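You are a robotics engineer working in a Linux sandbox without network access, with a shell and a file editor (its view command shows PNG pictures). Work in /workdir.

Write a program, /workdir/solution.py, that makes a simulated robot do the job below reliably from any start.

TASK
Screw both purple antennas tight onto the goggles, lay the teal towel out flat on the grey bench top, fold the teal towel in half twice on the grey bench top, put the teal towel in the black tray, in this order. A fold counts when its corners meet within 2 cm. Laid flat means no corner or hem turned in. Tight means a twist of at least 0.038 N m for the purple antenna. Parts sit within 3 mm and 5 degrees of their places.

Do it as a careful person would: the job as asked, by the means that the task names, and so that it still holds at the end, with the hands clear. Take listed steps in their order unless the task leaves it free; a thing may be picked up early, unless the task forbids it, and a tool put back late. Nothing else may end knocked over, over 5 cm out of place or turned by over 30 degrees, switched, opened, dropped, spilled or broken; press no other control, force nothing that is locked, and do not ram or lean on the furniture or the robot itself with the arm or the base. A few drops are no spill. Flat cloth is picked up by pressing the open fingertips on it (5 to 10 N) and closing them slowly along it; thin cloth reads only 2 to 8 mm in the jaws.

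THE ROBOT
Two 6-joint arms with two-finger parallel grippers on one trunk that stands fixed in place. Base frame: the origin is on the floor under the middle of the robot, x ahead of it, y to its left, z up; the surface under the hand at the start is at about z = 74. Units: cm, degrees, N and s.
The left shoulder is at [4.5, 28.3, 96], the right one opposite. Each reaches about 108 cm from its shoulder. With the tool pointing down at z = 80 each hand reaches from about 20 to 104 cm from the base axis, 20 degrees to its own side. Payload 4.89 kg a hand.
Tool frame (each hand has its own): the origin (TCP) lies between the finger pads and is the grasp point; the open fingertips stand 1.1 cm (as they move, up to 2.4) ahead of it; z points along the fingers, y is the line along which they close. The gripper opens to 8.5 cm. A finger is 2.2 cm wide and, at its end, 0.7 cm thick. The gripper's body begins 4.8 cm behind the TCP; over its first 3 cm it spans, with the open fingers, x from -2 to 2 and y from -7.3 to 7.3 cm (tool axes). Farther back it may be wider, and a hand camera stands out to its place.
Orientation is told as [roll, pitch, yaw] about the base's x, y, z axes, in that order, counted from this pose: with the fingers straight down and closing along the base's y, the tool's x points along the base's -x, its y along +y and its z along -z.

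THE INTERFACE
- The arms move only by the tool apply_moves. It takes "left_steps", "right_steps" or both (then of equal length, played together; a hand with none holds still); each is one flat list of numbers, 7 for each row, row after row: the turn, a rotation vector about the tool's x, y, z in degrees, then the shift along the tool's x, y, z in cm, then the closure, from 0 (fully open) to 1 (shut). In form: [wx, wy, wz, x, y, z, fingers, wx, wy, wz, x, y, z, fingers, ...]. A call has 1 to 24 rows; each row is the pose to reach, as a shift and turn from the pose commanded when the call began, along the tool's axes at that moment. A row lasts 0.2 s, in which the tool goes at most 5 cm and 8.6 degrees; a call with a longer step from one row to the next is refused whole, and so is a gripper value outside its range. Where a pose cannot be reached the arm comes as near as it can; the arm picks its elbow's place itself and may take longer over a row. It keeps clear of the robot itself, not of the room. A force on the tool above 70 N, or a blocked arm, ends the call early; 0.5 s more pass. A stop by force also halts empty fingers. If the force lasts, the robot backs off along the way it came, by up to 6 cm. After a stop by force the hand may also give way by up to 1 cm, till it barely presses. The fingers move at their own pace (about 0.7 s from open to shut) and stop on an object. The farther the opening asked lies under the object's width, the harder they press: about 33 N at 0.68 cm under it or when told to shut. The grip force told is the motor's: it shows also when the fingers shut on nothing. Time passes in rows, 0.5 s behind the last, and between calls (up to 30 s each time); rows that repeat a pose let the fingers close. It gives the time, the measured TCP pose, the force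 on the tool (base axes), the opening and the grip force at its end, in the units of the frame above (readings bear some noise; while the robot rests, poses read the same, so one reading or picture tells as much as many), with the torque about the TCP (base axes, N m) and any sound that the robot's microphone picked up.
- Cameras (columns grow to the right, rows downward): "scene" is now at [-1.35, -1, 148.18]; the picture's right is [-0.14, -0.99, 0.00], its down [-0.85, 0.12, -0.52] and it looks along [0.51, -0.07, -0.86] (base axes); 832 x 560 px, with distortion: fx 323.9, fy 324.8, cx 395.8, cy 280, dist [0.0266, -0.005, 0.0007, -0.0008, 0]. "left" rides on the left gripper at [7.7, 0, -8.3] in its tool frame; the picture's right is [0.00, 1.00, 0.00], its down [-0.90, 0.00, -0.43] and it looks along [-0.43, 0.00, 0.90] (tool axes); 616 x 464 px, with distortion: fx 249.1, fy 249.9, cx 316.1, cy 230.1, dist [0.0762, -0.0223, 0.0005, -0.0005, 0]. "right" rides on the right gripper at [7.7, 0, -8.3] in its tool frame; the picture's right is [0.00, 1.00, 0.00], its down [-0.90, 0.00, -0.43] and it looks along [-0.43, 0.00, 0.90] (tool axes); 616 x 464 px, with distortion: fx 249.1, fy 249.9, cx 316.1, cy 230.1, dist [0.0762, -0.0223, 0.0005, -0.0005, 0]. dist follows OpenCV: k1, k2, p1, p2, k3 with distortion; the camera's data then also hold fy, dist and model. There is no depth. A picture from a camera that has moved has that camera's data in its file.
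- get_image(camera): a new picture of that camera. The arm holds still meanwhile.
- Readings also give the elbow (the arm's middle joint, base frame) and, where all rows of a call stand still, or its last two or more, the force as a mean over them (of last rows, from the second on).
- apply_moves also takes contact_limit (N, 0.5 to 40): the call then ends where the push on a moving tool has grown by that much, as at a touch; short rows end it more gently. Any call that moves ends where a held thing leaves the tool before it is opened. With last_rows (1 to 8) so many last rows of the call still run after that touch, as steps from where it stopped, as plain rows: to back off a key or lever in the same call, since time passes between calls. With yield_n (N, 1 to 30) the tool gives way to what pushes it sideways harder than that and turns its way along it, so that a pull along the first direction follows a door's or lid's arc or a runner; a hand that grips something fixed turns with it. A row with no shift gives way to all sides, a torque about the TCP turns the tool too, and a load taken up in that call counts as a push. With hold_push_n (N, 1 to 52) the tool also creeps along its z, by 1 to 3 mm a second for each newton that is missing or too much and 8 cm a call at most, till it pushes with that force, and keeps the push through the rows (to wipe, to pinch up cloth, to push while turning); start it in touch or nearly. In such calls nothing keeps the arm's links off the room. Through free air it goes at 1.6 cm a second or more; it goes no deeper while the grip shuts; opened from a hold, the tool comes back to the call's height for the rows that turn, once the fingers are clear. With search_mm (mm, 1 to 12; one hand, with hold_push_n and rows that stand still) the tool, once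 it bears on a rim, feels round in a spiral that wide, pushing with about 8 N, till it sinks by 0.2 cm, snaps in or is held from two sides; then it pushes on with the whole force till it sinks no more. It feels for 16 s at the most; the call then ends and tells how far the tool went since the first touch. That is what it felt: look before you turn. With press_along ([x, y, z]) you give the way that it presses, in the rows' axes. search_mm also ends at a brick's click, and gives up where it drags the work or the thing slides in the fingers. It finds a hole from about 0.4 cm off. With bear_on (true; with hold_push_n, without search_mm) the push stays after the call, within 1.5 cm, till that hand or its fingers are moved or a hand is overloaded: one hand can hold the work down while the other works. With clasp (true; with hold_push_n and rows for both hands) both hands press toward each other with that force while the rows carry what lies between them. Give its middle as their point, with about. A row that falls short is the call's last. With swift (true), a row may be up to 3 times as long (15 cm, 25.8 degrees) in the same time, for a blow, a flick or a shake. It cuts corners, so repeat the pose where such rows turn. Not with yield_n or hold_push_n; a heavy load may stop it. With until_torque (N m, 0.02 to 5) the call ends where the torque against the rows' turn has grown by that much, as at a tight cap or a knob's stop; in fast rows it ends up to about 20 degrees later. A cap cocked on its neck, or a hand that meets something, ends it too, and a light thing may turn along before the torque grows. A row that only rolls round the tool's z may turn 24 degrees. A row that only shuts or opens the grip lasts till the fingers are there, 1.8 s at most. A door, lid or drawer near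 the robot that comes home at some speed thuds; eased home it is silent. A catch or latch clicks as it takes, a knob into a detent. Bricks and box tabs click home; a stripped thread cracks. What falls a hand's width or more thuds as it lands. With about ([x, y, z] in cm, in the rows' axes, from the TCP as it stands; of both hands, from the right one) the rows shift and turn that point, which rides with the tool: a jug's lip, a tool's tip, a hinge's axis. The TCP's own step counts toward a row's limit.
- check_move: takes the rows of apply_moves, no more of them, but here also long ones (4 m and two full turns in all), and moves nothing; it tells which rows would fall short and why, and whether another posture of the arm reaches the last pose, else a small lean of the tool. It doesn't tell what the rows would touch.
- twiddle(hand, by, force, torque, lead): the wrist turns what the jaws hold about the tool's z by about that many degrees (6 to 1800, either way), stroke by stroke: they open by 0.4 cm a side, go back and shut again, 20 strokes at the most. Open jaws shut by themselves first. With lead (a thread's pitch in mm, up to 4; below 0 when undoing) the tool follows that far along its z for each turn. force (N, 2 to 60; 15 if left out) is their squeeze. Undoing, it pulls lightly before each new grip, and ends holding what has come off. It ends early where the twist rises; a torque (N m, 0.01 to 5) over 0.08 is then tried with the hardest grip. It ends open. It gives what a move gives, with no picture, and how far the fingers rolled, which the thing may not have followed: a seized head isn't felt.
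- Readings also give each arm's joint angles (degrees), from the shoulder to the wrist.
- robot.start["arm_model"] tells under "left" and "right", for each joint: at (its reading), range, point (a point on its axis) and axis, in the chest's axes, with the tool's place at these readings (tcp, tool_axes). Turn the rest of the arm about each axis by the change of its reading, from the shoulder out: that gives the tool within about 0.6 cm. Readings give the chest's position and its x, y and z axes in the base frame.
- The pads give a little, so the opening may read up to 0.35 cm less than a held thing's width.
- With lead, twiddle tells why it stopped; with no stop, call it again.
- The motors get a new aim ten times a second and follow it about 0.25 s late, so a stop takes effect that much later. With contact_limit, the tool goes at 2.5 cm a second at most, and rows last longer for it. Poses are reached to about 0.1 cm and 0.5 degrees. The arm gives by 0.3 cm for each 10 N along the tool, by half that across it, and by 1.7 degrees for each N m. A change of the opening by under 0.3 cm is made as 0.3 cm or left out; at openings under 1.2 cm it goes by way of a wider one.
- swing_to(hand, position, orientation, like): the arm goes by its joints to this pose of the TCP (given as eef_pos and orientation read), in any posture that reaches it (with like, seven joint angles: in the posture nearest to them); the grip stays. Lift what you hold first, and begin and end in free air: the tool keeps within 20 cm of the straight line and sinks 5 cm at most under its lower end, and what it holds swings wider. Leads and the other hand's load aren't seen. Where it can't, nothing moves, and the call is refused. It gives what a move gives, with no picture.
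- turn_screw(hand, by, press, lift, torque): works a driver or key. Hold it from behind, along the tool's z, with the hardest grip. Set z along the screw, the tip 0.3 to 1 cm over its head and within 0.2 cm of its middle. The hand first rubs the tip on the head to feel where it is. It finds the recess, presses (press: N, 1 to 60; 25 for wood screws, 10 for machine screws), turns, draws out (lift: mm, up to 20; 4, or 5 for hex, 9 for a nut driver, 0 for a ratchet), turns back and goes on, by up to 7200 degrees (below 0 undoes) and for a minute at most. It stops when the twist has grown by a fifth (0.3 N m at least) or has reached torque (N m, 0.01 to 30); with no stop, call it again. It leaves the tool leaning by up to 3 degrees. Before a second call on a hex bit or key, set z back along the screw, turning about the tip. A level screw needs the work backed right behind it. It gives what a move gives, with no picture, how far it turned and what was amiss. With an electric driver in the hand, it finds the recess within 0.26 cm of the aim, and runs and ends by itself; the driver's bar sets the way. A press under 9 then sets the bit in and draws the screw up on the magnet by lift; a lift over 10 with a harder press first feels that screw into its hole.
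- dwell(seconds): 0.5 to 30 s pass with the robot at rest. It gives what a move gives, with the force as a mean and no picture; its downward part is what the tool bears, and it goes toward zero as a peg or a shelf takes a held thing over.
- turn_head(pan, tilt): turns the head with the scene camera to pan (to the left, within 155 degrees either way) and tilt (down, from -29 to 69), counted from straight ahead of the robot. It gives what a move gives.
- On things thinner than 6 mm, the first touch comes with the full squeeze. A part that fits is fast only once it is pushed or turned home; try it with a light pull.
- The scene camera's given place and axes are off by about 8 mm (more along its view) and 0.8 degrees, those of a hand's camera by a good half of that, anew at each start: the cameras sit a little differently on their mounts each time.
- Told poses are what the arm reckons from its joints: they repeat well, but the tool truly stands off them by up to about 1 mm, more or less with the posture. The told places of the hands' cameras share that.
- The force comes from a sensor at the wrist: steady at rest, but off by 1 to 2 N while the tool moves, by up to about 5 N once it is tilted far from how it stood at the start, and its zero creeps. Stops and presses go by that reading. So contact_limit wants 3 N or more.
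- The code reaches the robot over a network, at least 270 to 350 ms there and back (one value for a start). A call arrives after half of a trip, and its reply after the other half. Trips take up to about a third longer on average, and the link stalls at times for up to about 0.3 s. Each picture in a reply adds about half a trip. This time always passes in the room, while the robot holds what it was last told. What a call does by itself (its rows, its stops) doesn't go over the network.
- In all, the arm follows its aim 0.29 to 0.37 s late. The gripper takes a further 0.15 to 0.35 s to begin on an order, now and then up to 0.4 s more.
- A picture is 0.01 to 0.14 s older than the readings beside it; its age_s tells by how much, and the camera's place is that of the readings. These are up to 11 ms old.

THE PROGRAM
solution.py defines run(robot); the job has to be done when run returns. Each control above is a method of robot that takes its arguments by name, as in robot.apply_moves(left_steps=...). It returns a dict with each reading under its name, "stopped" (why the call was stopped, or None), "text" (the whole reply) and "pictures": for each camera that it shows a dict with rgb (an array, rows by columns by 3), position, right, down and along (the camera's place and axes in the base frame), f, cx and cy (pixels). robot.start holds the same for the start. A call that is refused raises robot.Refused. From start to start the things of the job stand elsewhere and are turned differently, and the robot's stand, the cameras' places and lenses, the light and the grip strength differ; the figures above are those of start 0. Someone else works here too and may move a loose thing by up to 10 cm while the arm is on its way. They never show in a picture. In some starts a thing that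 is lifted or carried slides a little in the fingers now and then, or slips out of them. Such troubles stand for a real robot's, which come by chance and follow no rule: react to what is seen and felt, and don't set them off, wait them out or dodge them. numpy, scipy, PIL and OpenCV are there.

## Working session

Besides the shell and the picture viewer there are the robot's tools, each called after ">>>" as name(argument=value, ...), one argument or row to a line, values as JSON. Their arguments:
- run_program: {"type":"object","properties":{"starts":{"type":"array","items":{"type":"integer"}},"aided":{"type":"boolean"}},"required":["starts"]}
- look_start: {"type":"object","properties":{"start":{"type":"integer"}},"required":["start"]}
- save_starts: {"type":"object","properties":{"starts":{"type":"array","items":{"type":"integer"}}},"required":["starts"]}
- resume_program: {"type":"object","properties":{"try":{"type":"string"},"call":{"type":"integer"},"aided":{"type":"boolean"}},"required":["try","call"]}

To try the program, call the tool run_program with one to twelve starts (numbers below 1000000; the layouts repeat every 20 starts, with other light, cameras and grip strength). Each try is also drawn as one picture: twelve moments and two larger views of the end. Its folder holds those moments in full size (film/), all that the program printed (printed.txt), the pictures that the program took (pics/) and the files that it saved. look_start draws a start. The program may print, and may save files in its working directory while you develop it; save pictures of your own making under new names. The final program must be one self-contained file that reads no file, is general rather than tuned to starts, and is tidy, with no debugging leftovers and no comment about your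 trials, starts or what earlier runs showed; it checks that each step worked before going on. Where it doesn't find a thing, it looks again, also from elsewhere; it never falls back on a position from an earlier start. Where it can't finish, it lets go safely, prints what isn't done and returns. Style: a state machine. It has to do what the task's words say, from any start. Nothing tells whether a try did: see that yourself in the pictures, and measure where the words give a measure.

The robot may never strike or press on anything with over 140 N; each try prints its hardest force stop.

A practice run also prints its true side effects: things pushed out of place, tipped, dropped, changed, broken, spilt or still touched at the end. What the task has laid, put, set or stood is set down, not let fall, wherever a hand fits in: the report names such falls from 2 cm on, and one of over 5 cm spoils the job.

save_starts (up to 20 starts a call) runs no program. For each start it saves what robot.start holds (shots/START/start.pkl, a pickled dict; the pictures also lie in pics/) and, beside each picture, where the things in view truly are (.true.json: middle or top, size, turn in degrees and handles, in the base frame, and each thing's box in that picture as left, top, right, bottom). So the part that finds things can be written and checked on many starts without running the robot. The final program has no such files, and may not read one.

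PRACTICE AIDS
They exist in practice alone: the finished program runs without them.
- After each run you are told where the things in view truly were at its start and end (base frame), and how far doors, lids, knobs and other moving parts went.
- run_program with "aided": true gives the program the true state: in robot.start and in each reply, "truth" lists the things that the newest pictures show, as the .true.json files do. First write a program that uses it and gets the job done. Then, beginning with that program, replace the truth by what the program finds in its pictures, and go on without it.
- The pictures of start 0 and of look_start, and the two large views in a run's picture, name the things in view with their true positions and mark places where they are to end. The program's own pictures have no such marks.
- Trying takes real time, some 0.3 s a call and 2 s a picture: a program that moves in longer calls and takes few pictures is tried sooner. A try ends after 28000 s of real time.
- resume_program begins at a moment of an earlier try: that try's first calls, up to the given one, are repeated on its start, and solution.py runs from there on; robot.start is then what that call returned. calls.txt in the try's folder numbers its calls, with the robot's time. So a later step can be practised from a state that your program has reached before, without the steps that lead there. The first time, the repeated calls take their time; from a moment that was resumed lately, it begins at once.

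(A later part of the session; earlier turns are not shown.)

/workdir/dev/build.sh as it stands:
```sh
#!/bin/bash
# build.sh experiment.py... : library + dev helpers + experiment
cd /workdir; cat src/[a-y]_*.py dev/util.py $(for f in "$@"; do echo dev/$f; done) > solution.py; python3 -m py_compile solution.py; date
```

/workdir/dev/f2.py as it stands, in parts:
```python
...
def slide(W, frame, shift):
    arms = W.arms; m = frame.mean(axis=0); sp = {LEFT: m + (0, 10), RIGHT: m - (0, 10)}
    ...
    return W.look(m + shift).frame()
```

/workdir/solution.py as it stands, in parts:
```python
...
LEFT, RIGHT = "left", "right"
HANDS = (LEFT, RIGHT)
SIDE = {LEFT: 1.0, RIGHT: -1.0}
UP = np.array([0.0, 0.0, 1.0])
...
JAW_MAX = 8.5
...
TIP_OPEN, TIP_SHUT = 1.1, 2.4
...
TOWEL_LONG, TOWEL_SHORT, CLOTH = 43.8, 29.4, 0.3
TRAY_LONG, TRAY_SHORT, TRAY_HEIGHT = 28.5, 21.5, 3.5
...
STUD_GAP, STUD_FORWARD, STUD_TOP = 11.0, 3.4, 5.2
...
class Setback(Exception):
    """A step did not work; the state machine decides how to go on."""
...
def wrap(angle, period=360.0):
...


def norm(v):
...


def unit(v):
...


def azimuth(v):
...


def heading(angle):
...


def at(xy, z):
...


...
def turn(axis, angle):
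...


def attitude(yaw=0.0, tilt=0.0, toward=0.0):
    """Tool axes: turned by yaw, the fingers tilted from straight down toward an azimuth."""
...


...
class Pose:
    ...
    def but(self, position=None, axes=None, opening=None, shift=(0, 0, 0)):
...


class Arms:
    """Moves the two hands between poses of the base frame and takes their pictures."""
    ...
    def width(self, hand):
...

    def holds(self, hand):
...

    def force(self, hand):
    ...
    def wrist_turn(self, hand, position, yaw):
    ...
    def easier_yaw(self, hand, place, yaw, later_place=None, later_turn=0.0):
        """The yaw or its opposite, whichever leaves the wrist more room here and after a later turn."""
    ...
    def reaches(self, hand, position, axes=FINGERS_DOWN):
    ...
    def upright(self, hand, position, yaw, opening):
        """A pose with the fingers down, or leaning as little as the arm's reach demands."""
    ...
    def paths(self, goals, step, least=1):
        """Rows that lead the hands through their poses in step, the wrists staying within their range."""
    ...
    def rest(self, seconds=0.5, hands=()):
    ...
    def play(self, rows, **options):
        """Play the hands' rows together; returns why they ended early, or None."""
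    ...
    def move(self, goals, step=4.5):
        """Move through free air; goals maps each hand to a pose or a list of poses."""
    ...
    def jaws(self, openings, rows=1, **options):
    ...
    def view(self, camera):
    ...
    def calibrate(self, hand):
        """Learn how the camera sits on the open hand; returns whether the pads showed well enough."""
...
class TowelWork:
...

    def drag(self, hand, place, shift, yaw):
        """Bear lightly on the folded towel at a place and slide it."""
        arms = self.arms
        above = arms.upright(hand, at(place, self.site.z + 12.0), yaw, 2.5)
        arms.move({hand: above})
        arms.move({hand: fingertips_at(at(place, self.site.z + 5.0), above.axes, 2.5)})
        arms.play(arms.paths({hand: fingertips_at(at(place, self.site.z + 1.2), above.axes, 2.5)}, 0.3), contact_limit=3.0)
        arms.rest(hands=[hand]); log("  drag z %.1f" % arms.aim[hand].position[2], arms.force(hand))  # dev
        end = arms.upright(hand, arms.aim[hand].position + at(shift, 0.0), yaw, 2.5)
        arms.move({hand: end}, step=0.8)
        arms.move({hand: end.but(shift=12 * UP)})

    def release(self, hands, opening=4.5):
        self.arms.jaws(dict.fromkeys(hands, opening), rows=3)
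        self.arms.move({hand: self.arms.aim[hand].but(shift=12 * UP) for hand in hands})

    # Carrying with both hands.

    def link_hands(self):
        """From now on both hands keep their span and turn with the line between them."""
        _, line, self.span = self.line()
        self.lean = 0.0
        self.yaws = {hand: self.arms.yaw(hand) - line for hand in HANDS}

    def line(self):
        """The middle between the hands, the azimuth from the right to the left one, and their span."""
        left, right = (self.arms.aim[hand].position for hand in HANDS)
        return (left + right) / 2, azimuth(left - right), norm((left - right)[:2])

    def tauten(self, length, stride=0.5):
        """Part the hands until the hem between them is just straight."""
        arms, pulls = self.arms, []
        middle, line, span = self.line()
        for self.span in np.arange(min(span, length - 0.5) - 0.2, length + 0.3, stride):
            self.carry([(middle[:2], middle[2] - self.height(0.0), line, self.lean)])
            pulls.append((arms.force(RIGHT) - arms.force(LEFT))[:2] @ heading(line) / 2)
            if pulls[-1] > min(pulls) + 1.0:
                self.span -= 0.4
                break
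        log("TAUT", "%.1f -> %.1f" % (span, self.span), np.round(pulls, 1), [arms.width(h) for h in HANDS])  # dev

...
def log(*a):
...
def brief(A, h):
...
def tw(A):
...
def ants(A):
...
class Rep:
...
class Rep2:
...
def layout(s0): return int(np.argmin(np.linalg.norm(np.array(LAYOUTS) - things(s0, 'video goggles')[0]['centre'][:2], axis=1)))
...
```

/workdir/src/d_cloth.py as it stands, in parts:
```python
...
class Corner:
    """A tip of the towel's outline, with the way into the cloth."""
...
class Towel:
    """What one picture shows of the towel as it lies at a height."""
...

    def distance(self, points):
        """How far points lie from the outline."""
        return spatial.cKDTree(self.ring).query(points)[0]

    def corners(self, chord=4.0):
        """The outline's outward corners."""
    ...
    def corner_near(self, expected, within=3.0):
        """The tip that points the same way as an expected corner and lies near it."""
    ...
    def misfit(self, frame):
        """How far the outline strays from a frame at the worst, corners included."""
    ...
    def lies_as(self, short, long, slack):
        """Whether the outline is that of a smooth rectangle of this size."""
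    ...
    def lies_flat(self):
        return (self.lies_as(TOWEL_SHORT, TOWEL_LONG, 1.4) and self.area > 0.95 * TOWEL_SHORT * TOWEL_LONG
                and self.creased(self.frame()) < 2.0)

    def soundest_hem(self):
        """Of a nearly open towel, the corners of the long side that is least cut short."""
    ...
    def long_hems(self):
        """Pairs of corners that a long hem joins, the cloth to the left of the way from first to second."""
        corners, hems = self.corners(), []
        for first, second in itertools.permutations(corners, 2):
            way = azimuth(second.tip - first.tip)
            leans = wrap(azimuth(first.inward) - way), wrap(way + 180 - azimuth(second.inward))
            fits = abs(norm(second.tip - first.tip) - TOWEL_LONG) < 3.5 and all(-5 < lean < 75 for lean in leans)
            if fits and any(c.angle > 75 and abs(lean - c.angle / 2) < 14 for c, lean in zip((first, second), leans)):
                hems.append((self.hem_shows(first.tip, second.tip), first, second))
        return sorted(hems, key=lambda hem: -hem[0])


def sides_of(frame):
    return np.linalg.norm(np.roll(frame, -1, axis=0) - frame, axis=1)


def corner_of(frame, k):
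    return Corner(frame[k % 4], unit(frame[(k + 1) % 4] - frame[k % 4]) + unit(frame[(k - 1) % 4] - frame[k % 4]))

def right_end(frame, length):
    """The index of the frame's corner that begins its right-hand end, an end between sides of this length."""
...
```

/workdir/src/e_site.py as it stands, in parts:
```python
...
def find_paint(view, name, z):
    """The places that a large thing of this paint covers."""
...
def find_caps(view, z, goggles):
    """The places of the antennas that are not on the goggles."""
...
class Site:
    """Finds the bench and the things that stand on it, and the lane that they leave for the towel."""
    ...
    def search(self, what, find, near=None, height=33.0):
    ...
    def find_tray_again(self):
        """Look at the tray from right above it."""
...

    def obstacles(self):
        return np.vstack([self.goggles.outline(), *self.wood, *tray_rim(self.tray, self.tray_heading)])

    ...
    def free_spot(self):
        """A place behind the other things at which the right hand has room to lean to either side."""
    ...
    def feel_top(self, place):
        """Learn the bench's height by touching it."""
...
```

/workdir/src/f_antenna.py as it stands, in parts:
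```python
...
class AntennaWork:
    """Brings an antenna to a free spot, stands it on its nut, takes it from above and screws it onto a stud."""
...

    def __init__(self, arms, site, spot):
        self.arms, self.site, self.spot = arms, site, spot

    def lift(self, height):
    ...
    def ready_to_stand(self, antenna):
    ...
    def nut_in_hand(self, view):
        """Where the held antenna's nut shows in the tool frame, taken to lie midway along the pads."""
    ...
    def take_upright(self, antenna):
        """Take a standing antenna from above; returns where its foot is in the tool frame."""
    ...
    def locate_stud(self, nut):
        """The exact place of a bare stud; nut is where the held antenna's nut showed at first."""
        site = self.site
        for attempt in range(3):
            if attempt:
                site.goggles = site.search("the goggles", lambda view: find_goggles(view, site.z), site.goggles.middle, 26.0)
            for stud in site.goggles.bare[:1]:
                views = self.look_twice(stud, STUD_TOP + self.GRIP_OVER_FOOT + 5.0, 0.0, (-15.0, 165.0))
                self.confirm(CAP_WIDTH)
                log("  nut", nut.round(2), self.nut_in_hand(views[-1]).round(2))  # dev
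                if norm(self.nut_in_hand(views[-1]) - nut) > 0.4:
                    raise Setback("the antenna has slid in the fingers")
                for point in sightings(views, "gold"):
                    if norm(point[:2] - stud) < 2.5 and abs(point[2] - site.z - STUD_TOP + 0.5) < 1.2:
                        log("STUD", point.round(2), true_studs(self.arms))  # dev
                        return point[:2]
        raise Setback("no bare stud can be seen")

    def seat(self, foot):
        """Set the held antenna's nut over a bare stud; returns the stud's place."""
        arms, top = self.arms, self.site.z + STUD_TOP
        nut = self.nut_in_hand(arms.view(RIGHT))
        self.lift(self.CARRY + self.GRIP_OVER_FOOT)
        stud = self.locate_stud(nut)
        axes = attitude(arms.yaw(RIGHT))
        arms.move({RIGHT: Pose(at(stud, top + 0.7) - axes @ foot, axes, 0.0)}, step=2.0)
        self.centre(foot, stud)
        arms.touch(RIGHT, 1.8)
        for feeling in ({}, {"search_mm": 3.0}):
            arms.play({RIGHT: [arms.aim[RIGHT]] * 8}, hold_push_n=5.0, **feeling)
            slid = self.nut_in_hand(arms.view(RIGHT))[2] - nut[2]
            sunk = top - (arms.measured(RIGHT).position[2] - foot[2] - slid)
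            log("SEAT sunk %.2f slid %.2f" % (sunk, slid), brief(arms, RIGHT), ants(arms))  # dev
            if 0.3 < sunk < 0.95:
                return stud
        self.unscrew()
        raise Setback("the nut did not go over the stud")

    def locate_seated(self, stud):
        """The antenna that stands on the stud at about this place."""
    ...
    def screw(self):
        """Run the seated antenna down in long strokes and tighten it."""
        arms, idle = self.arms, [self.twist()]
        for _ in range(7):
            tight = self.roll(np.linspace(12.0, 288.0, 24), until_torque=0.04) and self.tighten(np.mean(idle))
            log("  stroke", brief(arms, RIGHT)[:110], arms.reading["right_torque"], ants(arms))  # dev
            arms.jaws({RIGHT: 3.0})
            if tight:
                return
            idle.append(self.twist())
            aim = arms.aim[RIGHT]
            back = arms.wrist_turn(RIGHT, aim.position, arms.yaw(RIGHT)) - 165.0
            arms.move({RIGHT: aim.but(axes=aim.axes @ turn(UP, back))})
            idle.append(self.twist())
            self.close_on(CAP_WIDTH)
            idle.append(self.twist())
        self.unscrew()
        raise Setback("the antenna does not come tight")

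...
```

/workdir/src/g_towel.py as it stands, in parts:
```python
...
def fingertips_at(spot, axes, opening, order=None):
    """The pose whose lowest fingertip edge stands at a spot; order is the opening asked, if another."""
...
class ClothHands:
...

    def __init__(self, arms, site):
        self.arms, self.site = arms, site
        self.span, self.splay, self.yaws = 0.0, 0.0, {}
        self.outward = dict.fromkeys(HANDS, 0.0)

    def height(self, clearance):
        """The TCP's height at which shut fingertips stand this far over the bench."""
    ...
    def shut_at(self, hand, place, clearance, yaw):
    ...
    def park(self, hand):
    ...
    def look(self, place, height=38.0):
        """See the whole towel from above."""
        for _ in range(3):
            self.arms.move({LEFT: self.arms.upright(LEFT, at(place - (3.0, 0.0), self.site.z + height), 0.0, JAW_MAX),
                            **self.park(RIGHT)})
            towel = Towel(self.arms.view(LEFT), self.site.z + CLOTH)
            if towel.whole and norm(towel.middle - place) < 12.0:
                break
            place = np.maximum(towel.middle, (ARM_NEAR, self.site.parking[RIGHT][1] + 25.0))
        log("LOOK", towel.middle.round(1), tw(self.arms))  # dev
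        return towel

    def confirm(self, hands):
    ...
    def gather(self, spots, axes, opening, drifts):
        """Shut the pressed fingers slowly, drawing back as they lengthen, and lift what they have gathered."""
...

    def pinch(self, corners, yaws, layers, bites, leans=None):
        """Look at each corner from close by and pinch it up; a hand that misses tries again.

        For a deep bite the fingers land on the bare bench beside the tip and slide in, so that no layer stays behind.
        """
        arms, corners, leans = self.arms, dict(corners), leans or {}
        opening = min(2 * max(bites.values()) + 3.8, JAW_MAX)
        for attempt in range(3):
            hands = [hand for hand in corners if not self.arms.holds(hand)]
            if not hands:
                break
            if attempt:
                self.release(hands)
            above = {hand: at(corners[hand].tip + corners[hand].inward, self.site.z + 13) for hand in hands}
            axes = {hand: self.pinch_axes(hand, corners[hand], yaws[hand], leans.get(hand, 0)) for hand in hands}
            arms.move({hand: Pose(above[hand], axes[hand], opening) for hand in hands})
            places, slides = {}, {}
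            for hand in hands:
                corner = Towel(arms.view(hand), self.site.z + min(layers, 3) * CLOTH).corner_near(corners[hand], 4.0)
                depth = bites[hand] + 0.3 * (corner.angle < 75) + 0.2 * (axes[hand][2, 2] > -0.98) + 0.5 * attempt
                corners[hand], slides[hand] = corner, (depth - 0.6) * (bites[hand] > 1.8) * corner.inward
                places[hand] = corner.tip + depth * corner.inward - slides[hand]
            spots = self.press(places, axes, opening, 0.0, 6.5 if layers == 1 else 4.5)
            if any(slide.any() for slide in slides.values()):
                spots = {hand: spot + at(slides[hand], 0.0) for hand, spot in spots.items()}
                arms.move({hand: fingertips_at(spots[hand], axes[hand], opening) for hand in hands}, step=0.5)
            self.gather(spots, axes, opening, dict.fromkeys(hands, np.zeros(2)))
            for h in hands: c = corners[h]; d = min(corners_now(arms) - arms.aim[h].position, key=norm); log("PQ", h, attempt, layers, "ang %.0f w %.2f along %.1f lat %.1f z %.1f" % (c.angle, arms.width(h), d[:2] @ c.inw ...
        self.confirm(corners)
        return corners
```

```bash
cd /workdir; python3 - <<'E'
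p='src/g_towel.py'; s=open(p).read()
s=s.replace("def pinch(self, corners, yaws, layers, bites, leans=None):","def pinch(self, corners, yaws, layers, bites, leans=None, sweep=False):")
s=s.replace("opening = min(2 * max(bites.values()) + 3.8, JAW_MAX)","opening = min(2 * max(bites.values()) + (-1.2 if sweep else 3.8), JAW_MAX)")
s=s.replace("            if any(slide.any() for slide in slides.values()):","            if not sweep and any(slide.any() for slide in slides.values()):")
s=s.replace("self.gather(spots, axes, opening, dict.fromkeys(hands, np.zeros(2)))","self.gather(spots, axes, opening, {hand: sweep * corners[hand].inward for hand in hands})")
s=s.replace("""                places[hand] = corner.tip + depth * corner.inward - slides[hand]
""","""                places[hand] = corner.tip + depth * corner.inward - slides[hand]
                self.outward[hand] = -np.sign(axes[hand][:2, 1] @ corner.inward)
""")
s+='''
    def drag(self, hand, place, shift, yaw):
        """Bear lightly on the folded towel at a place and slide it."""
        arms = self.arms
        above = arms.upright(hand, at(place, self.site.z + 12.0), yaw, 2.5)
        arms.move({hand: [above, fingertips_at(at(place, self.site.z + 5.0), above.axes, 2.5)]})
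        arms.play(arms.paths({hand: fingertips_at(at(place, self.site.z + 1.2), above.axes, 2.5)}, 0.3), contact_limit=3.0)
        arms.rest(hands=[hand])
        end = arms.upright(hand, arms.aim[hand].position + at(shift, 0.0), yaw, 2.5)
        arms.move({hand: end}, step=0.8)
        arms.move({hand: end.but(shift=12 * UP)})

    def release(self, hands, opening=4.5, stroke=0.0):
        """Open and rise; with a stroke the fingers first brush the pinched corners outward."""
        arms = self.arms
        if stroke:
            arms.jaws(dict.fromkeys(hands, 1.4))
        arms.play(arms.paths({hand: arms.aim[hand].but(
            shift=at(stroke * self.outward[hand] * unit(arms.aim[hand].axes[:2, 1]), -0.3 * bool(stroke)), opening=opening)
            for hand in hands}, 0.8, least=3))
        arms.move({hand: arms.aim[hand].but(shift=-12 * arms.aim[hand].axes[:, 2]) for hand in hands})

    # Carrying with both hands.

    def link_hands(self, splay=0.0):
        """From now on both hands keep their span and turn with the line between them, leaning apart by splay."""
        _, line, self.span = self.line()
        self.splay, self.yaws = splay, {hand: self.arms.yaw(hand) - line for hand in HANDS}

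    def line(self):
        """The middle between the hands, the azimuth from the right to the left one, and their span."""
        left, right = (self.arms.aim[hand].position for hand in HANDS)
        return (left + right) / 2, azimuth(left - right), norm((left - right)[:2])

    def tauten(self, length, stride=0.5):
        """Part the hands until the hem between them is just straight."""
        arms, pulls = self.arms, []
        middle, line, span = self.line()
        for self.span in np.arange(min(span, length - 0.5) - 0.2, length + 0.3, stride):
            self.carry([(middle[:2], middle[2] - self.height(0.0), line)])
            pulls.append((arms.force(RIGHT) - arms.force(LEFT))[:2] @ heading(line) / 2)
            if pulls[-1] > min(pulls) + 1.0:
                self.span -= 0.4
                break
        log("TAUT", "%.1f -> %.1f" % (span, self.span), np.round(pulls, 1), [arms.width(h) for h in HANDS])  # dev

    def carry(self, stations, step=3.5):
        """Lead the linked hands through stations: their middle (x, y), their clearance, their line's azimuth."""
        middle, line, _ = self.line()
        last, goals = np.array([*middle, line]), {hand: [] for hand in HANDS}
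        for place, clearance, line in stations:
            station = np.array([*place, self.height(clearance), last[3] + wrap(line - last[3])])
            for q in np.linspace(last, station, 2 + int(abs(station[3] - last[3]) / 15))[1:]:
                for hand in HANDS:
                    position = q[:3] + at(SIDE[hand] * self.span / 2 * heading(q[3]), 0.0)
                    pose = self.arms.upright(hand, position, q[3] + self.yaws[hand], 0.0)
                    goals[hand].append(pose.but(axes=turn(at(heading(q[3] + 90), 0.0), SIDE[hand] * self.splay) @ pose.axes))
            last = station
        self.arms.move(goals, step)
        self.confirm(HANDS)

    def take_edge(self, corners, later_middle):
        """Pinch two corners that will hang side by side, the right hand's on the right."""
        turning = wrap(90.0 - azimuth(corners[LEFT].tip - corners[RIGHT].tip))
        half = norm(corners[LEFT].tip - corners[RIGHT].tip) / 2
        yaws = {}
        for hand, corner in corners.items():
            later = later_middle + (0.0, SIDE[hand] * half)
            yaws[hand] = azimuth(corner.inward)
            if abs(self.arms.wrist_turn(hand, later, yaws[hand] + turning)) > 110:
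                yaws[hand] = self.arms.easier_yaw(hand, corner.tip, yaws[hand], later, turning)
        self.pinch(corners, yaws, 1, dict.fromkeys(HANDS, 0.6))
        self.link_hands()

    def let_go(self):
        """Lay what the hands may hold on the free lane, and rise with open jaws."""
        arms, site = self.arms, self.site
        held = [hand for hand in HANDS if arms.holds(hand)]
        if held:
            places = np.array([arms.aim[hand].position[:2] for hand in held])
            shift = np.maximum((site.near + 18.0, site.right) - places.min(axis=0), 0.0)
            top = max(site.z + 40.0 * (shift[1] > 5.0), site.z + 16.0, *(arms.aim[hand].position[2] for hand in held))
            for share, z in ((0.0, top), (1.0, top), (1.0, site.z + 5.0)):
                arms.play(arms.paths({hand: arms.upright(hand, at(place + share * shift, z), arms.yaw(hand), 0.0)
                                      for hand, place in zip(held, places)}, 3.0))
        arms.jaws(dict.fromkeys(HANDS, 5.0))
        for hand in HANDS:
            aim = arms.aim[hand]
            arms.play(arms.paths({hand: aim.but(at(aim.position, max(aim.position[2], site.z + 21.0)))}, 4.0))


class TowelWork(ClothHands):
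    """Spreads, folds and stows the towel, using the free lane of the bench."""

    AHEAD = np.array([1.0, 0.0])

    def lane(self):
        """The middle of the place where the towel is spread."""
        return np.array([self.site.near + TOWEL_SHORT / 2, self.site.right + TOWEL_LONG / 2])

    # Spreading.

    def retrieve(self, near):
        """With the right hand, find the towel wherever it lies, take it by its bulk and lay it on the lane."""
        arms, site = self.arms, self.site
        arms.move(self.park(LEFT))

        def cloth_in(view):
            places = find_paint(view, "teal", site.z)
            return places if len(places) > 200 else None

        places = site.search("the towel", cloth_in, near)
        places = site.search("the towel", cloth_in, places.mean(axis=0))
        depth = spatial.cKDTree(places).query_ball_point(places, 4.0, return_length=True) / 200
        place = places[np.argmax(4.0 * depth + [min(site.clearance(place), 7.0) for place in places])]
        above = arms.upright(RIGHT, at(place, site.z + 16.0), 0.0, 6.5)
        arms.move({RIGHT: above})
        arms.play(arms.paths({RIGHT: fingertips_at(at(place, site.z), above.axes, 6.5)}, 0.5), contact_limit=4.0)
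        arms.jaws({RIGHT: 0.0}, rows=16, hold_push_n=6.0)
        arms.move({RIGHT: self.shut_at(RIGHT, place, 44.0, 0.0)}, step=3.0)
        self.confirm([RIGHT])
        end = np.array([site.near + 14.0, site.right + 6.0])
        arms.move({RIGHT: [self.shut_at(RIGHT, end + (0.0, aside), clearance, 0.0) for aside, clearance in ((0.0, 44.0), (6.0, 4.0))]})
        self.release([RIGHT], 6.5)

    def free_corner(self, towel):
        """The most corner-like tip of a heap that the left hand can take without touching anything else, or None."""
        def merit(corner):
            return min(self.site.clearance(corner.tip), 12.0) - abs(corner.angle - 85.0) / 15.0

        return max((corner for corner in towel.corners() if self.arms.reaches(LEFT, at(corner.tip, self.height(3.0)))
                    and self.site.clearance(corner.tip) > 5.0 and corner.tip[0] > self.site.front + 3.0), key=merit, default=None)

    def draw_out(self, corner, layers, bite):
        """Hang the towel from a corner and lay it along the lane; returns its far end and how far off that is."""
        arms, site = self.arms, self.site
        start, lane = np.array([site.near + 2.0, site.right - 3.0]), 68.0
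        way = heading(lane)
        turning = wrap(lane + 180.0 - azimuth(corner.inward))
        yaw = arms.easier_yaw(LEFT, corner.tip, azimuth(corner.inward), start + 30 * way, turning)
        corner = self.pinch({LEFT: corner}, {LEFT: yaw}, layers, {LEFT: bite})[LEFT]
        arms.move({LEFT: [self.shut_at(LEFT, corner.tip + (0.0, 4.0), 24.0, yaw),
                          self.shut_at(LEFT, start + 6 * way, 50.0, yaw + turning),
                          self.shut_at(LEFT, start, 56.0, yaw + turning)]})
        self.confirm([LEFT])
        arms.move({LEFT: [self.shut_at(LEFT, start + run * way, clearance, yaw + turning)
                          for run, clearance in ((16.0, 49.0), (32.0, 37.0), (62.0, 7.0), (68.0, 2.0))]}, step=4.0)
        self.confirm([LEFT])
        arms.move({RIGHT: arms.upright(RIGHT, at(start + 18 * way, site.z + 24.0), lane, JAW_MAX)})
        towel, held = Towel(arms.view(RIGHT), site.z + CLOTH), arms.aim[LEFT].position[:2]
        tail = max(towel.corners(), key=lambda c: norm(c.tip - held), default=None)
        if tail is None:
            raise Setback("the towel's far end is not in view")
        log("TAIL", tail.tip.round(1), "%.0f %.0f len %.1f" % (tail.angle, azimuth(tail.inward), norm(tail.tip - held)), tw(arms))  # dev
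        return tail, norm(tail.tip - held)

    def lay_diagonal(self, tail):
        """With one corner in the left hand, take the opposite one and lay the towel out between them."""
        arms, site = self.arms, self.site
        self.pinch({RIGHT: tail}, {RIGHT: azimuth(tail.inward)}, 1, {RIGHT: 0.8})
        self.link_hands()
        end = np.array([site.near + 1.0, site.right])
        line = next((line for line in range(90, 55, -5)
                     if arms.reaches(RIGHT, at(end + (TOWEL_SHORT + 1) * heading(line - 56), self.height(2.0)))), 60)
        middle, back = end + 25 * heading(line), heading(line - 90)
        self.carry([(middle + 16 * back, 27.0, line), (middle + 32 * back, 25.0, line)], step=4.5)
        self.tauten(np.hypot(TOWEL_LONG, TOWEL_SHORT) - 1.5, 1.2)
        self.carry([(middle + run * back, clearance, line) for run, clearance in ((25, 19), (6, 4), (0, 0.7))])
        self.release(HANDS, stroke=P["rel"])

    def open_heap(self, corner):
        """Work from any tip of a heap to two opposite corners, and lay the towel out between those."""
        for attempt in range(3):
            if attempt:
                self.release([LEFT])
                self.arms.move(self.park(RIGHT))
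            corner, length = self.draw_out(corner, *((1, 0.8) if attempt else (2, 1.5)))
            if length > (45.0 if attempt else 48.0):
                break
        self.lay_diagonal(corner)

    def hang_by_hem(self, corners, start, way):
        """Take the corners of a long hem and hang the towel over a place, from which it will go this way."""
        self.take_edge(corners, start)
        middle, line, _ = self.line()
        self.carry([(middle[:2] + 2 * way, 13.0, line), (start + 7 * way, TOWEL_SHORT + 5, 90), (start, TOWEL_SHORT + 2, 90)], 4.5)
        self.tauten(TOWEL_LONG)

    def lay_flat(self, first, second):
        """Hang the towel from the corners of a long hem and draw it onto the bench."""
        site = self.site
        outward = first.tip[1] < second.tip[1]
        way = self.AHEAD if outward else -self.AHEAD
        end = np.array([max(site.near, site.front + 11.0) + TOWEL_SHORT if outward else site.near + 1.0, self.lane()[1]])
        start = end - (TOWEL_SHORT + 9) * way
        self.hang_by_hem({RIGHT: first, LEFT: second} if outward else {LEFT: first, RIGHT: second}, start, way)
        self.carry([(start + 12 * way, TOWEL_SHORT - 4, 90), (end - 5 * way, 4.0, 90), (end, 0.5, 90)], step=3.0)
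        self.release(HANDS, stroke=P["rel"])

    # Folding.

    def tips_below(self, middle, width, layers):
        """The two corners of the draped towel's lower end, which lies at about this place under the hands."""
        return {hand: Towel(self.arms.view(hand), self.site.z + layers * CLOTH).corner_near(
            Corner(middle + (0.0, SIDE[hand] * width / 2), (1.0, -SIDE[hand])), 8.0).tip for hand in HANDS}

    def fold_once(self, towel):
        """Hang the towel from its near long hem, drape it onto the bench and bring that hem back onto the other.

        Returns the middle of the strip that this makes.
        """
        frame = towel.frame()
        k = min((k for k in range(4) if sides_of(frame)[k] > 36), key=lambda k: frame[k, 0] + frame[(k + 1) % 4, 0])
        start = np.array([max(self.site.front + 2.0, 40.0), self.lane()[1]])
        rep = Rep2(self.arms, 1)  # dev
        self.hang_by_hem({LEFT: corner_of(frame, k), RIGHT: corner_of(frame, k + 1)}, start, self.AHEAD)
        self.carry([(start + run * self.AHEAD, clearance, 90)
                    for run, clearance in ((4, TOWEL_SHORT - 4), (18, 16.5), (28, 12), (18, 9.5), (14, 7.5))], step=3.0)
        rep("UNDER", start)  # dev
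        tips = self.tips_below(start + 6.5 * self.AHEAD, TOWEL_LONG, 1)
        line = azimuth(tips[LEFT] - tips[RIGHT])
        back = heading(line - 90)
        end = tips[LEFT] + (P["s"] - self.span / 2) * heading(line) + P["b"] * back
        self.carry([(end + run * back, clearance, line) for run, clearance in ((4, 4.5), (1.2, 2.1), (0, 0.6))], step=1.5)
        self.release(HANDS, stroke=P["rel1"])
        rep("FOLD1", end)  # dev
        return end + TOWEL_SHORT / 4 * back

    def take_strip(self, frame):
        """Pinch the right end of the halved towel, the left hand at its two loose corners."""
        arms, k = self.arms, right_end(frame, TOWEL_LONG)
        loose, creased = corner_of(frame, k), corner_of(frame, k + 1)
        way = unit(frame[k - 1] - frame[k])
        self.rep = Rep(arms, frame[k - 1], way, heading(azimuth(way) - 90)); self.rep("START")  # dev
        arms.move({RIGHT: arms.upright(RIGHT, at(creased.tip + (7, -12), self.site.z + 20), azimuth(creased.inward), 6.0)})
        self.pinch({LEFT: loose}, {LEFT: azimuth(loose.inward)}, 2, {LEFT: P["bite"]}, sweep=P["sweep"])
        held = arms.aim[LEFT]
        axes = turn(at(way, 0.0), -26.0) @ held.axes
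        arms.move({LEFT: held.but(held.position + TIP_SHUT * (held.axes - axes)[:, 2] - 0.8 * UP, axes)})
        self.pinch({RIGHT: creased}, {RIGHT: azimuth(creased.inward)}, 2, {RIGHT: 1.0}, leans={RIGHT: 10})
        self.rep("GRIP")  # dev
        self.link_hands(splay=12.0)

    def fold_again(self, towel):
        """Drape the halved towel from its right end in the same way; returns the place of the four corners."""
        arms, site, ahead = self.arms, self.site, self.AHEAD
        self.take_strip(towel.frame())
        middle, line, span = self.line()
        self.span = span - 0.6
        home = np.array([max(site.front + 6.0, 40.0), max(site.right + 6.0, 10.0)])
        self.carry([(middle[:2] + 3 * heading(line - 90), 14.0, line), (home + 8 * ahead + (0, 4), TOWEL_LONG + 4, 90),
                    (home, TOWEL_LONG + 3, 90)], step=4.0)
        self.tauten(span + 1.0)
        rep = self.rep; rep.o, rep.w, rep.a = home + (0, self.span / 2), ahead, np.array([0, -1.0])  # dev
        for n, name in enumerate(P["drapes"]):
            first, out, ret = DRAPES[name]
            if n: self.carry([(home + 16 * ahead, 25, 90), (home + 10 * ahead, TOWEL_LONG + 3, 90)])
            self.carry([(home + first * ahead, TOWEL_LONG + 1, 90)], step=2.0); arms.rest(1.0)
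            rep.o = home + (0, self.span / 2); rep("D%s HANG" % name)
            self.carry([(home + run * ahead, clearance, 90) for run, clearance in out], step=3.0); rep("D%s FAR" % name)
            self.carry([(home + run * ahead, clearance, 90) for run, clearance in ret], step=3.0); rep("D%s UNDER" % name)
        tips = self.tips_below(home + (ret[-1][0] - 9.0) * ahead, TOWEL_SHORT / 2, 2)
        line = azimuth(tips[LEFT] - tips[RIGHT])
        back = heading(line - 90)
        end = tips[LEFT] - (P["across"] + self.span / 2) * heading(line) + P["along"] * back
        log("  under", (tips[LEFT] - home).round(1), (tips[RIGHT] - home).round(1), "span %.1f" % self.span); rep.o = tips[LEFT]  # dev
        self.carry([(end + run * back, clearance, line) for run, clearance in ((4, 5.6), (1.2, 2.7), (0, 1.4))], step=1.5)
        rep("LAID")  # dev
        self.release([RIGHT], 3.5, P["rel2"] and 1.0)
        rep("RIGHT")  # dev
        self.release([LEFT], 5.0, P["rel2"])
        rep("FOLD2")  # dev
        return tips[LEFT]

    # Stowing.

    def stow(self, towel, near):
        """Pinch all four corners, carry the towel by them and draw it into the tray."""
        arms, site, frame = self.arms, self.site, towel.frame()
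        k = int(np.argmin(np.linalg.norm(frame - near, axis=1)))
        corner, bite = towel.corner_near(corner_of(frame, k), 6.0), 3.8
        long_side = max(frame[(k + 1) % 4] - frame[k], frame[k - 1] - frame[k], key=norm)
        body = frame.mean(axis=0) - corner.tip - bite * corner.inward
        if not arms.reaches(RIGHT, at(corner.tip + 1.0, site.z + 13.0)):
            shift = np.array([min(0.0, max(site.near + 3.0, 48.0) - corner.tip[0]), -8.0])
            self.drag(LEFT, frame.mean(axis=0), shift, azimuth(long_side) + 90.0)
            corner.tip += shift
            self.rep.o = self.rep.o + shift; self.rep("DRAG")  # dev
        arms.move(self.park(LEFT))
        site.find_tray_again()
        turning = wrap(site.tray_heading - azimuth(long_side))
        end = site.tray - turn(UP, turning)[:2, :2] @ body + 1.5 * heading(site.tray_heading)
        trail, length = heading(azimuth(body) + turning), 2 * norm(body) + bite
        start, outward = end + length * trail, azimuth(-corner.inward)
        yaw = min((outward, outward + 180.0), key=lambda yaw: max(
            abs(arms.wrist_turn(RIGHT, place, yaw + turned))
            for place, turned in ((corner.tip, 0.0), (start, turning), (end, turning))))
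        arms.move({RIGHT: arms.upright(RIGHT, at(corner.tip, site.z + 24.0), yaw, JAW_MAX)})
        grip = self.pinch({RIGHT: corner}, {RIGHT: yaw}, 4, {RIGHT: bite})[RIGHT].tip + bite * corner.inward
        self.rep("SGRIP")  # dev

        def leaning(place, clearance, lean, turned=turning):
            poses = (fingertips_at(at(place, site.z + clearance), attitude(yaw + turned, tilt, outward + turned), 0.0)
                     for tilt in range(lean, 0, -5))
            return (next((pose for pose in poses if arms.reaches(RIGHT, pose.position, pose.axes)), None)
                    or self.shut_at(RIGHT, place, clearance, yaw + turned))

        arms.move({RIGHT: [leaning(grip + shift, clearance, lean, 0.0) for shift, clearance, lean in (
            ((-1, 0), 6, 25), ((-3, -2), 14, 50), ((-3, -6), 24, 70), ((-1, -10), length + 13, 70))]}, step=3.0)
        self.rep("HANG")  # dev
        arms.move({RIGHT: [leaning(start - 2 * trail, length + 13, 70), leaning(start, length + 2, 70)]}, step=3.5)
        self.confirm([RIGHT])
        arms.move({RIGHT: [leaning(start - 6 * trail, length - 5, 70), leaning(end + 6 * trail, 8, 35),
                           leaning(end + 1.5 * trail, 3, 0), leaning(end, 0.9, 0)]}, step=2.5)
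        self.rep.o = end - bite * heading(outward + turning + 180.0); self.rep.w, self.rep.a = heading(azimuth(self.rep.w) + turning), heading(azimuth(self.rep.a) + turning); self.rep("STOWED")  # dev
        self.release([RIGHT], 7.0)
        self.rep("END")  # dev
'''
open(p,'w').write(s)
E
cat > src/h_main.py <<'E'


# ---------------------------------------------------------------- the job

class Job:
    """The state machine. Each state is a method that returns the next state, the last one None."""

    MOST_STATES, MOST_SETBACKS = 90, 14

    def __init__(self, robot):
        self.robot, self.arms = robot, Arms(robot)
        self.site = Site(self.arms)
        self.antennas, self.cloth = None, TowelWork(self.arms, self.site)
        self.undone = ["screw the antennas on", "lay the towel flat", "fold the towel twice", "put the towel in the tray"]
        self.setbacks = 0
        self.antenna = self.place = self.stud = self.towel = self.corners = None
        self.misses = self.lays = 0

    def run(self):
        state = self.prepare
        for _ in range(self.MOST_STATES):
            log("STATE", state.__name__, "t %.0f" % self.arms.reading["t"])  # dev
            try:
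                state = state()
            except (Setback, self.robot.Refused) as trouble:
                log("SETBACK", trouble, brief(self.arms, LEFT), brief(self.arms, RIGHT), ants(self.arms), tw(self.arms)); self.arms.view("scene")  # dev
                print("setback:", str(trouble)[:60])
                self.setbacks += 1
                state = self.recover if self.setbacks <= self.MOST_SETBACKS else None
            if state is None:
                break
        self.finish()

    def working_on_towel(self):
        return "screw the antennas on" not in self.undone

    def done(self, step):
        self.undone = [other for other in self.undone if other != step]

    # Setting out, recovering and ending.

    def prepare(self):
        arms, site = self.arms, self.site
        for hand in HANDS:
            if not arms.calibrate(hand):
                arms.mount.pop(hand)
        arms.move(self.cloth.park(LEFT))
        site.survey()
        site.feel_top(site.free_spot())
        self.antennas = AntennaWork(arms, site)
        return self.choose_antenna

    def let_go(self):
        self.arms.rest(hands=HANDS)
        (self.antennas if self.antennas and not self.working_on_towel() else self.cloth).let_go()

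    def recover(self):
        self.let_go()
        if self.antennas is None:
            return self.prepare
        if self.working_on_towel():
            self.place = self.cloth.lane()
            return self.spread
        return self.survey

    def finish(self):
        try:
            self.let_go()
            self.arms.move({**self.cloth.park(LEFT), **self.cloth.park(RIGHT)})
        except (Setback, self.robot.Refused) as trouble:
            print("the hands could not be parked:", trouble)
        print("not done: " + ", ".join(self.undone) if self.undone else "the job is done")

    # The antennas.

    def survey(self):
        self.site.survey()
        return self.choose_antenna

    def choose_antenna(self):
        site, goggles = self.site, self.site.goggles
        if self.stud is not None:
            self.stud = min(goggles.studs, key=lambda stud: norm(stud - self.stud))
            if not any(stud is self.stud for stud in goggles.bare):
                return self.take_seated
            self.stud = None
        if not goggles.bare:
            self.done("screw the antennas on")
            self.place = site.teal.mean(axis=0) if len(site.teal) else self.cloth.lane()
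            return self.spread
        self.antennas.spot = site.free_spot()
        self.place = min(site.caps, key=lambda cap: norm(cap - self.antennas.spot), default=goggles.middle)
        return self.examine

    def examine(self):
        site, work = self.site, self.antennas
        self.antenna = work.examine(self.place, self.misses)
        if self.antenna is None:
            self.misses += 1
            self.place = site.search("a loose antenna", lambda view: min(
                find_caps(view, site.z, site.goggles), key=lambda cap: norm(cap - self.place), default=None), self.place, 26.0)
            return self.survey if self.misses % 3 == 0 else self.examine
        if self.antenna.slope > 65.0:
            return self.seat
        return self.stand if work.ready_to_stand(self.antenna) else self.fetch

    def fetch(self):
        self.antennas.fetch(self.antenna, self.setbacks)
        self.place = self.antennas.spot
        return self.examine

    def stand(self):
        self.antennas.stand(self.antenna)
        self.place = self.antennas.spot
        return self.examine

    def seat(self):
        work = self.antennas
        foot = work.take_upright(self.antenna)
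        nut = work.nut_in_hand(self.arms.view(RIGHT))
        self.stud = work.locate_stud(nut)
        work.seat(self.stud, foot, nut)
        return self.tighten

    def take_seated(self):
        self.antennas.take_upright(self.antennas.locate_seated(self.stud))
        return self.tighten

    def tighten(self):
        self.antennas.screw()
        self.stud = None
        return self.survey

    # The towel.

    def retrieve(self):
        self.cloth.retrieve(self.place)
        self.place = self.cloth.lane() - (0.0, 12.0)
        return self.spread

    def spread(self):
        cloth = self.cloth
        self.undone = ["lay the towel flat", "fold the towel twice", "put the towel in the tray"]
        self.towel = towel = cloth.look(self.place)
        if towel is None:
            return self.retrieve
        f = towel.frame(); log("SEEN 0 sides", sides_of(f).round(1), "misfit %.1f creased %.1f area %.0f" % (towel.misfit(f), towel.creased(f), towel.area), [round(h[0], 2) for h in towel.long_hems()])  # dev
        if towel.lies_flat():
            self.done("lay the towel flat")
            return self.fold_once
        self.place, hem = cloth.lane(), towel.hem_to_lay_by(trust_folds=self.lays == 0)
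        if hem and self.lays < 3:
            self.lays += 1
            cloth.lay_flat(*hem)
            return self.spread
        self.lays, corner = 0, cloth.free_corner(towel)
        if corner is None:
            self.place = towel.middle
            return self.retrieve
        cloth.open_heap(corner)
        return self.spread

    def folded_to(self, short, long, slack):
        self.towel = self.cloth.look(self.place)
        t = self.towel; f = t.frame(); log("SEEN sides", sides_of(f).round(1), "misfit %.1f creased %.1f area %.0f" % (t.misfit(f), t.creased(f), t.area))  # dev
        return self.towel is not None and self.towel.lies_as(short, long, slack)

    def fold_once(self):
        self.lays = 0
        self.place = self.cloth.fold_once(self.towel)
        return self.fold_again if self.folded_to(TOWEL_SHORT / 2 + 0.5, TOWEL_LONG, 1.3) else self.spread

    def fold_again(self):
        self.corners = self.cloth.fold_again(self.towel)
        self.place = self.corners + (TOWEL_LONG / 4, -TOWEL_SHORT / 4)
        if not self.folded_to(TOWEL_SHORT / 2 + 0.8, TOWEL_LONG / 2, P["slack"]):
            return self.spread
        self.done("fold the towel twice")
        return self.stow

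    def stow(self):
        self.cloth.stow(self.towel, self.corners)
        return self.check_tray

    def check_tray(self):
        site = self.site
        towel = site.search("the towel", lambda view: Towel.seen(view, site.z + 1.5), site.tray - (2.0, 0.0))
        f = towel.frame(); log("TRAY sides", sides_of(f).round(1), "misfit %.1f" % towel.misfit(f), (towel.middle - site.tray).round(1), site.in_tray(towel.ring))  # dev
        if site.in_tray(towel.ring) and towel.lies_as(TOWEL_SHORT / 2 + 0.8, TOWEL_LONG / 2, P["slack"] + 0.5):
            self.done("put the towel in the tray")
            return None
        self.place = towel.middle
        return self.retrieve


def run(robot):
    Job(robot).run()
E
python3 - <<'E'
p='/workdir/src/f_antenna.py'; s=open(p).read()
s=s.replace('''    def __init__(self, arms, site, spot):
        self.arms, self.site, self.spot = arms, site, spot
''','''    def __init__(self, arms, site):
        self.arms, self.site, self.spot = arms, site, site.free_spot()
''')
s=s.replace('''        site = self.site
        for attempt in range(3):
            if attempt:
                site.goggles =''','''        site = self.site
        self.lift(self.CARRY + self.GRIP_OVER_FOOT)
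        for attempt in range(3):
            if attempt:
                site.goggles =''')
s=s.replace('''    def seat(self, foot):
        """Set the held antenna's nut over a bare stud; returns the stud's place."""
        arms, top = self.arms, self.site.z + STUD_TOP
        nut = self.nut_in_hand(arms.view(RIGHT))
        self.lift(self.CARRY + self.GRIP_OVER_FOOT)
        stud = self.locate_stud(nut)
''','''    def seat(self, stud, foot, nut):
        """Set the held antenna's nut over a stud; foot and nut are its places in the tool frame."""
        arms, top = self.arms, self.site.z + STUD_TOP
''').replace('''            if 0.3 < sunk < 0.95:
                return stud''','''            if 0.3 < sunk < 0.95:
                return''')
s=s.replace('''            if tight:
                return
''','''            if tight:
                self.lift(STUD_TOP + self.CARRY)
                return
''')
open(p,'w').write(s)

p='/workdir/src/d_cloth.py'; s=open(p).read()
s=s.replace('''    def distance(self, points):''','''    @classmethod
    def seen(cls, view, z):
        """The towel in this view, or None."""
        try:
            return cls(view, z)
        except Setback:
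            return None

    def distance(self, points):''')
s=s.replace('''self.lies_as(TOWEL_SHORT, TOWEL_LONG, 1.4) and self.area > 0.95 * TOWEL_SHORT * TOWEL_LONG
                and self.creased(self.frame()) < 2.0)''','''self.lies_as(TOWEL_SHORT, TOWEL_LONG, 1.55) and self.area > 0.95 * TOWEL_SHORT * TOWEL_LONG
                and self.creased(self.frame()) < 4.0)''')
s=s.replace('''        return sorted(hems, key=lambda hem: -hem[0])
''','''        return sorted(hems, key=lambda hem: -hem[0])

    def hem_to_lay_by(self, trust_folds):
        """The corners of a long hem by which the towel can be laid flat, or None."""
        if self.area > 0.85 * TOWEL_SHORT * TOWEL_LONG:
            return self.soundest_hem()
        hems = [hem for hem in self.long_hems() if hem[0] > 0.6 and trust_folds]
        return max(hems, key=lambda hem: hem[0] - 0.01 * (abs(hem[1].angle - 90) + abs(hem[2].angle - 90)))[1:] if hems else None
''')
open(p,'w').write(s)

p='/workdir/src/g_towel.py'; s=open(p).read()
s=s.replace('''        """See the whole towel from above."""''','''        """See the whole towel from above; None if it is not there."""''')
s=s.replace('''            towel = Towel(self.arms.view(LEFT), self.site.z + CLOTH)
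            if towel.whole and norm(towel.middle - place) < 12.0:''','''            towel = Towel.seen(self.arms.view(LEFT), self.site.z + CLOTH)
            if towel is None or towel.whole and norm(towel.middle - place) < 12.0:''')
s=s.replace('log("LOOK", towel.middle.round(1), tw(self.arms))','log("LOOK", towel and towel.middle.round(1), tw(self.arms))')
open(p,'w').write(s)

p='/workdir/src/e_site.py'; s=open(p).read()
s=s.replace('''    def obstacles(self):''','''    def in_tray(self, places):
        inside = np.abs((places - self.tray) @ np.array([heading(self.tray_heading), heading(self.tray_heading + 90.0)]).T)
        return bool(np.all(inside < (TRAY_LONG / 2 + 0.5, TRAY_SHORT / 2 + 0.5)))

    def obstacles(self):''')
open(p,'w').write(s)
E
cat > dev/e42.py <<'E'
H = TOWEL_LONG
DRAPES = {
 0: (0, ((6, H - 6), (28, 23), (41, 17)), ((24, 12.5), (19, 9.5))),
 1: (-6, ((-4, H - 3.5), (8, H - 7.5), (28, 23), (41, 17)), ((24, 12.5), (19, 9.5))),
 2: (-8, ((-6, H - 3.5), (6, H - 7.5), (26, 22), (40, 11), (47, 7)), ((42, 12), (33, 14), (24, 12.5), (19, 9.5))),
 3: (-8, ((-6, H - 3.5), (6, H - 7.5), (26, 22), (40, 11), (47, 7)), ((36, 8), (26, 8.5), (19, 9.5))),
 4: (-8, ((-6, H - 3.5), (6, H - 7.5), (30, 24), (43, 18)), ((34, 18), (24, 14), (19, 9.5))),
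}
def run(robot):
    global P
    order = [0, 1, 3, 6, 7, 9, 10, 13, 16, 17, 19, 2]; V = order.index(layout(robot.start))
    sweep = V % 2 == 1; rel = (0.0, 2.2, 4.0)[V // 2 % 3]
    dr = [0, 1, 3, 4]; dr = dr[V % 4:] + dr[:V % 4]
    P = dict(s=0.5, b=-0.1, rel=rel, rel1=rel, rel2=(0.0, 2.0)[V // 6], sweep=sweep, bite=3.6 if sweep else 1.5, across=1.2, along=1.4, drapes=[2] + dr + [2], slack=5.0)
    log(P)
    job = Job(robot); job.MOST_SETBACKS = 3
    A, site = job.arms, job.site
    def prepare():
        for h in HANDS: A.calibrate(h)
        A.move(job.cloth.park(LEFT)); site.survey(); job.antennas = 1; job.done("screw the antennas on")
        job.place = site.teal.mean(axis=0) if len(site.teal) else job.cloth.lane(); log("SITE", site.near, site.right, site.front, job.place)
        return job.spread
    job.prepare = prepare
    sp = job.spread
    def spread(): return sp() if A.reading["t"] < 290 else None
    job.spread = spread
    def stow(): return None
    if V < 8: job.stow = stow
    try: job.run()
    except Exception as e:
        import traceback; log(traceback.format_exc()); print("EXC", e)
E
dev/build.sh e42.py; python3 - <<'E'
import ast,sys,builtins
src=open('/workdir/solution.py').read(); t=ast.parse(src)
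defined=set(dir(builtins))|{'P'}
for n in ast.walk(t):
    if isinstance(n,(ast.FunctionDef,ast.ClassDef)): defined.add(n.name)
    if isinstance(n,ast.Name) and isinstance(n.ctx,ast.Store): defined.add(n.id)
    if isinstance(n,ast.arg): defined.add(n.arg)
    if isinstance(n,(ast.Import,ast.ImportFrom)): defined|={(a.asname or a.name) for a in n.names}
    if isinstance(n,ast.ExceptHandler) and n.name: defined.add(n.name)
print({n.id for n in ast.walk(t) if isinstance(n,ast.Name) and n.id not in defined})
E
```

```text
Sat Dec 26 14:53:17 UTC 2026
set()
```

```bash
cd /workdir; sed -i 's/< 290 else/< 260 else/' dev/e42.py; dev/build.sh e42.py
```

```text
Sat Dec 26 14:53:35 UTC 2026
```

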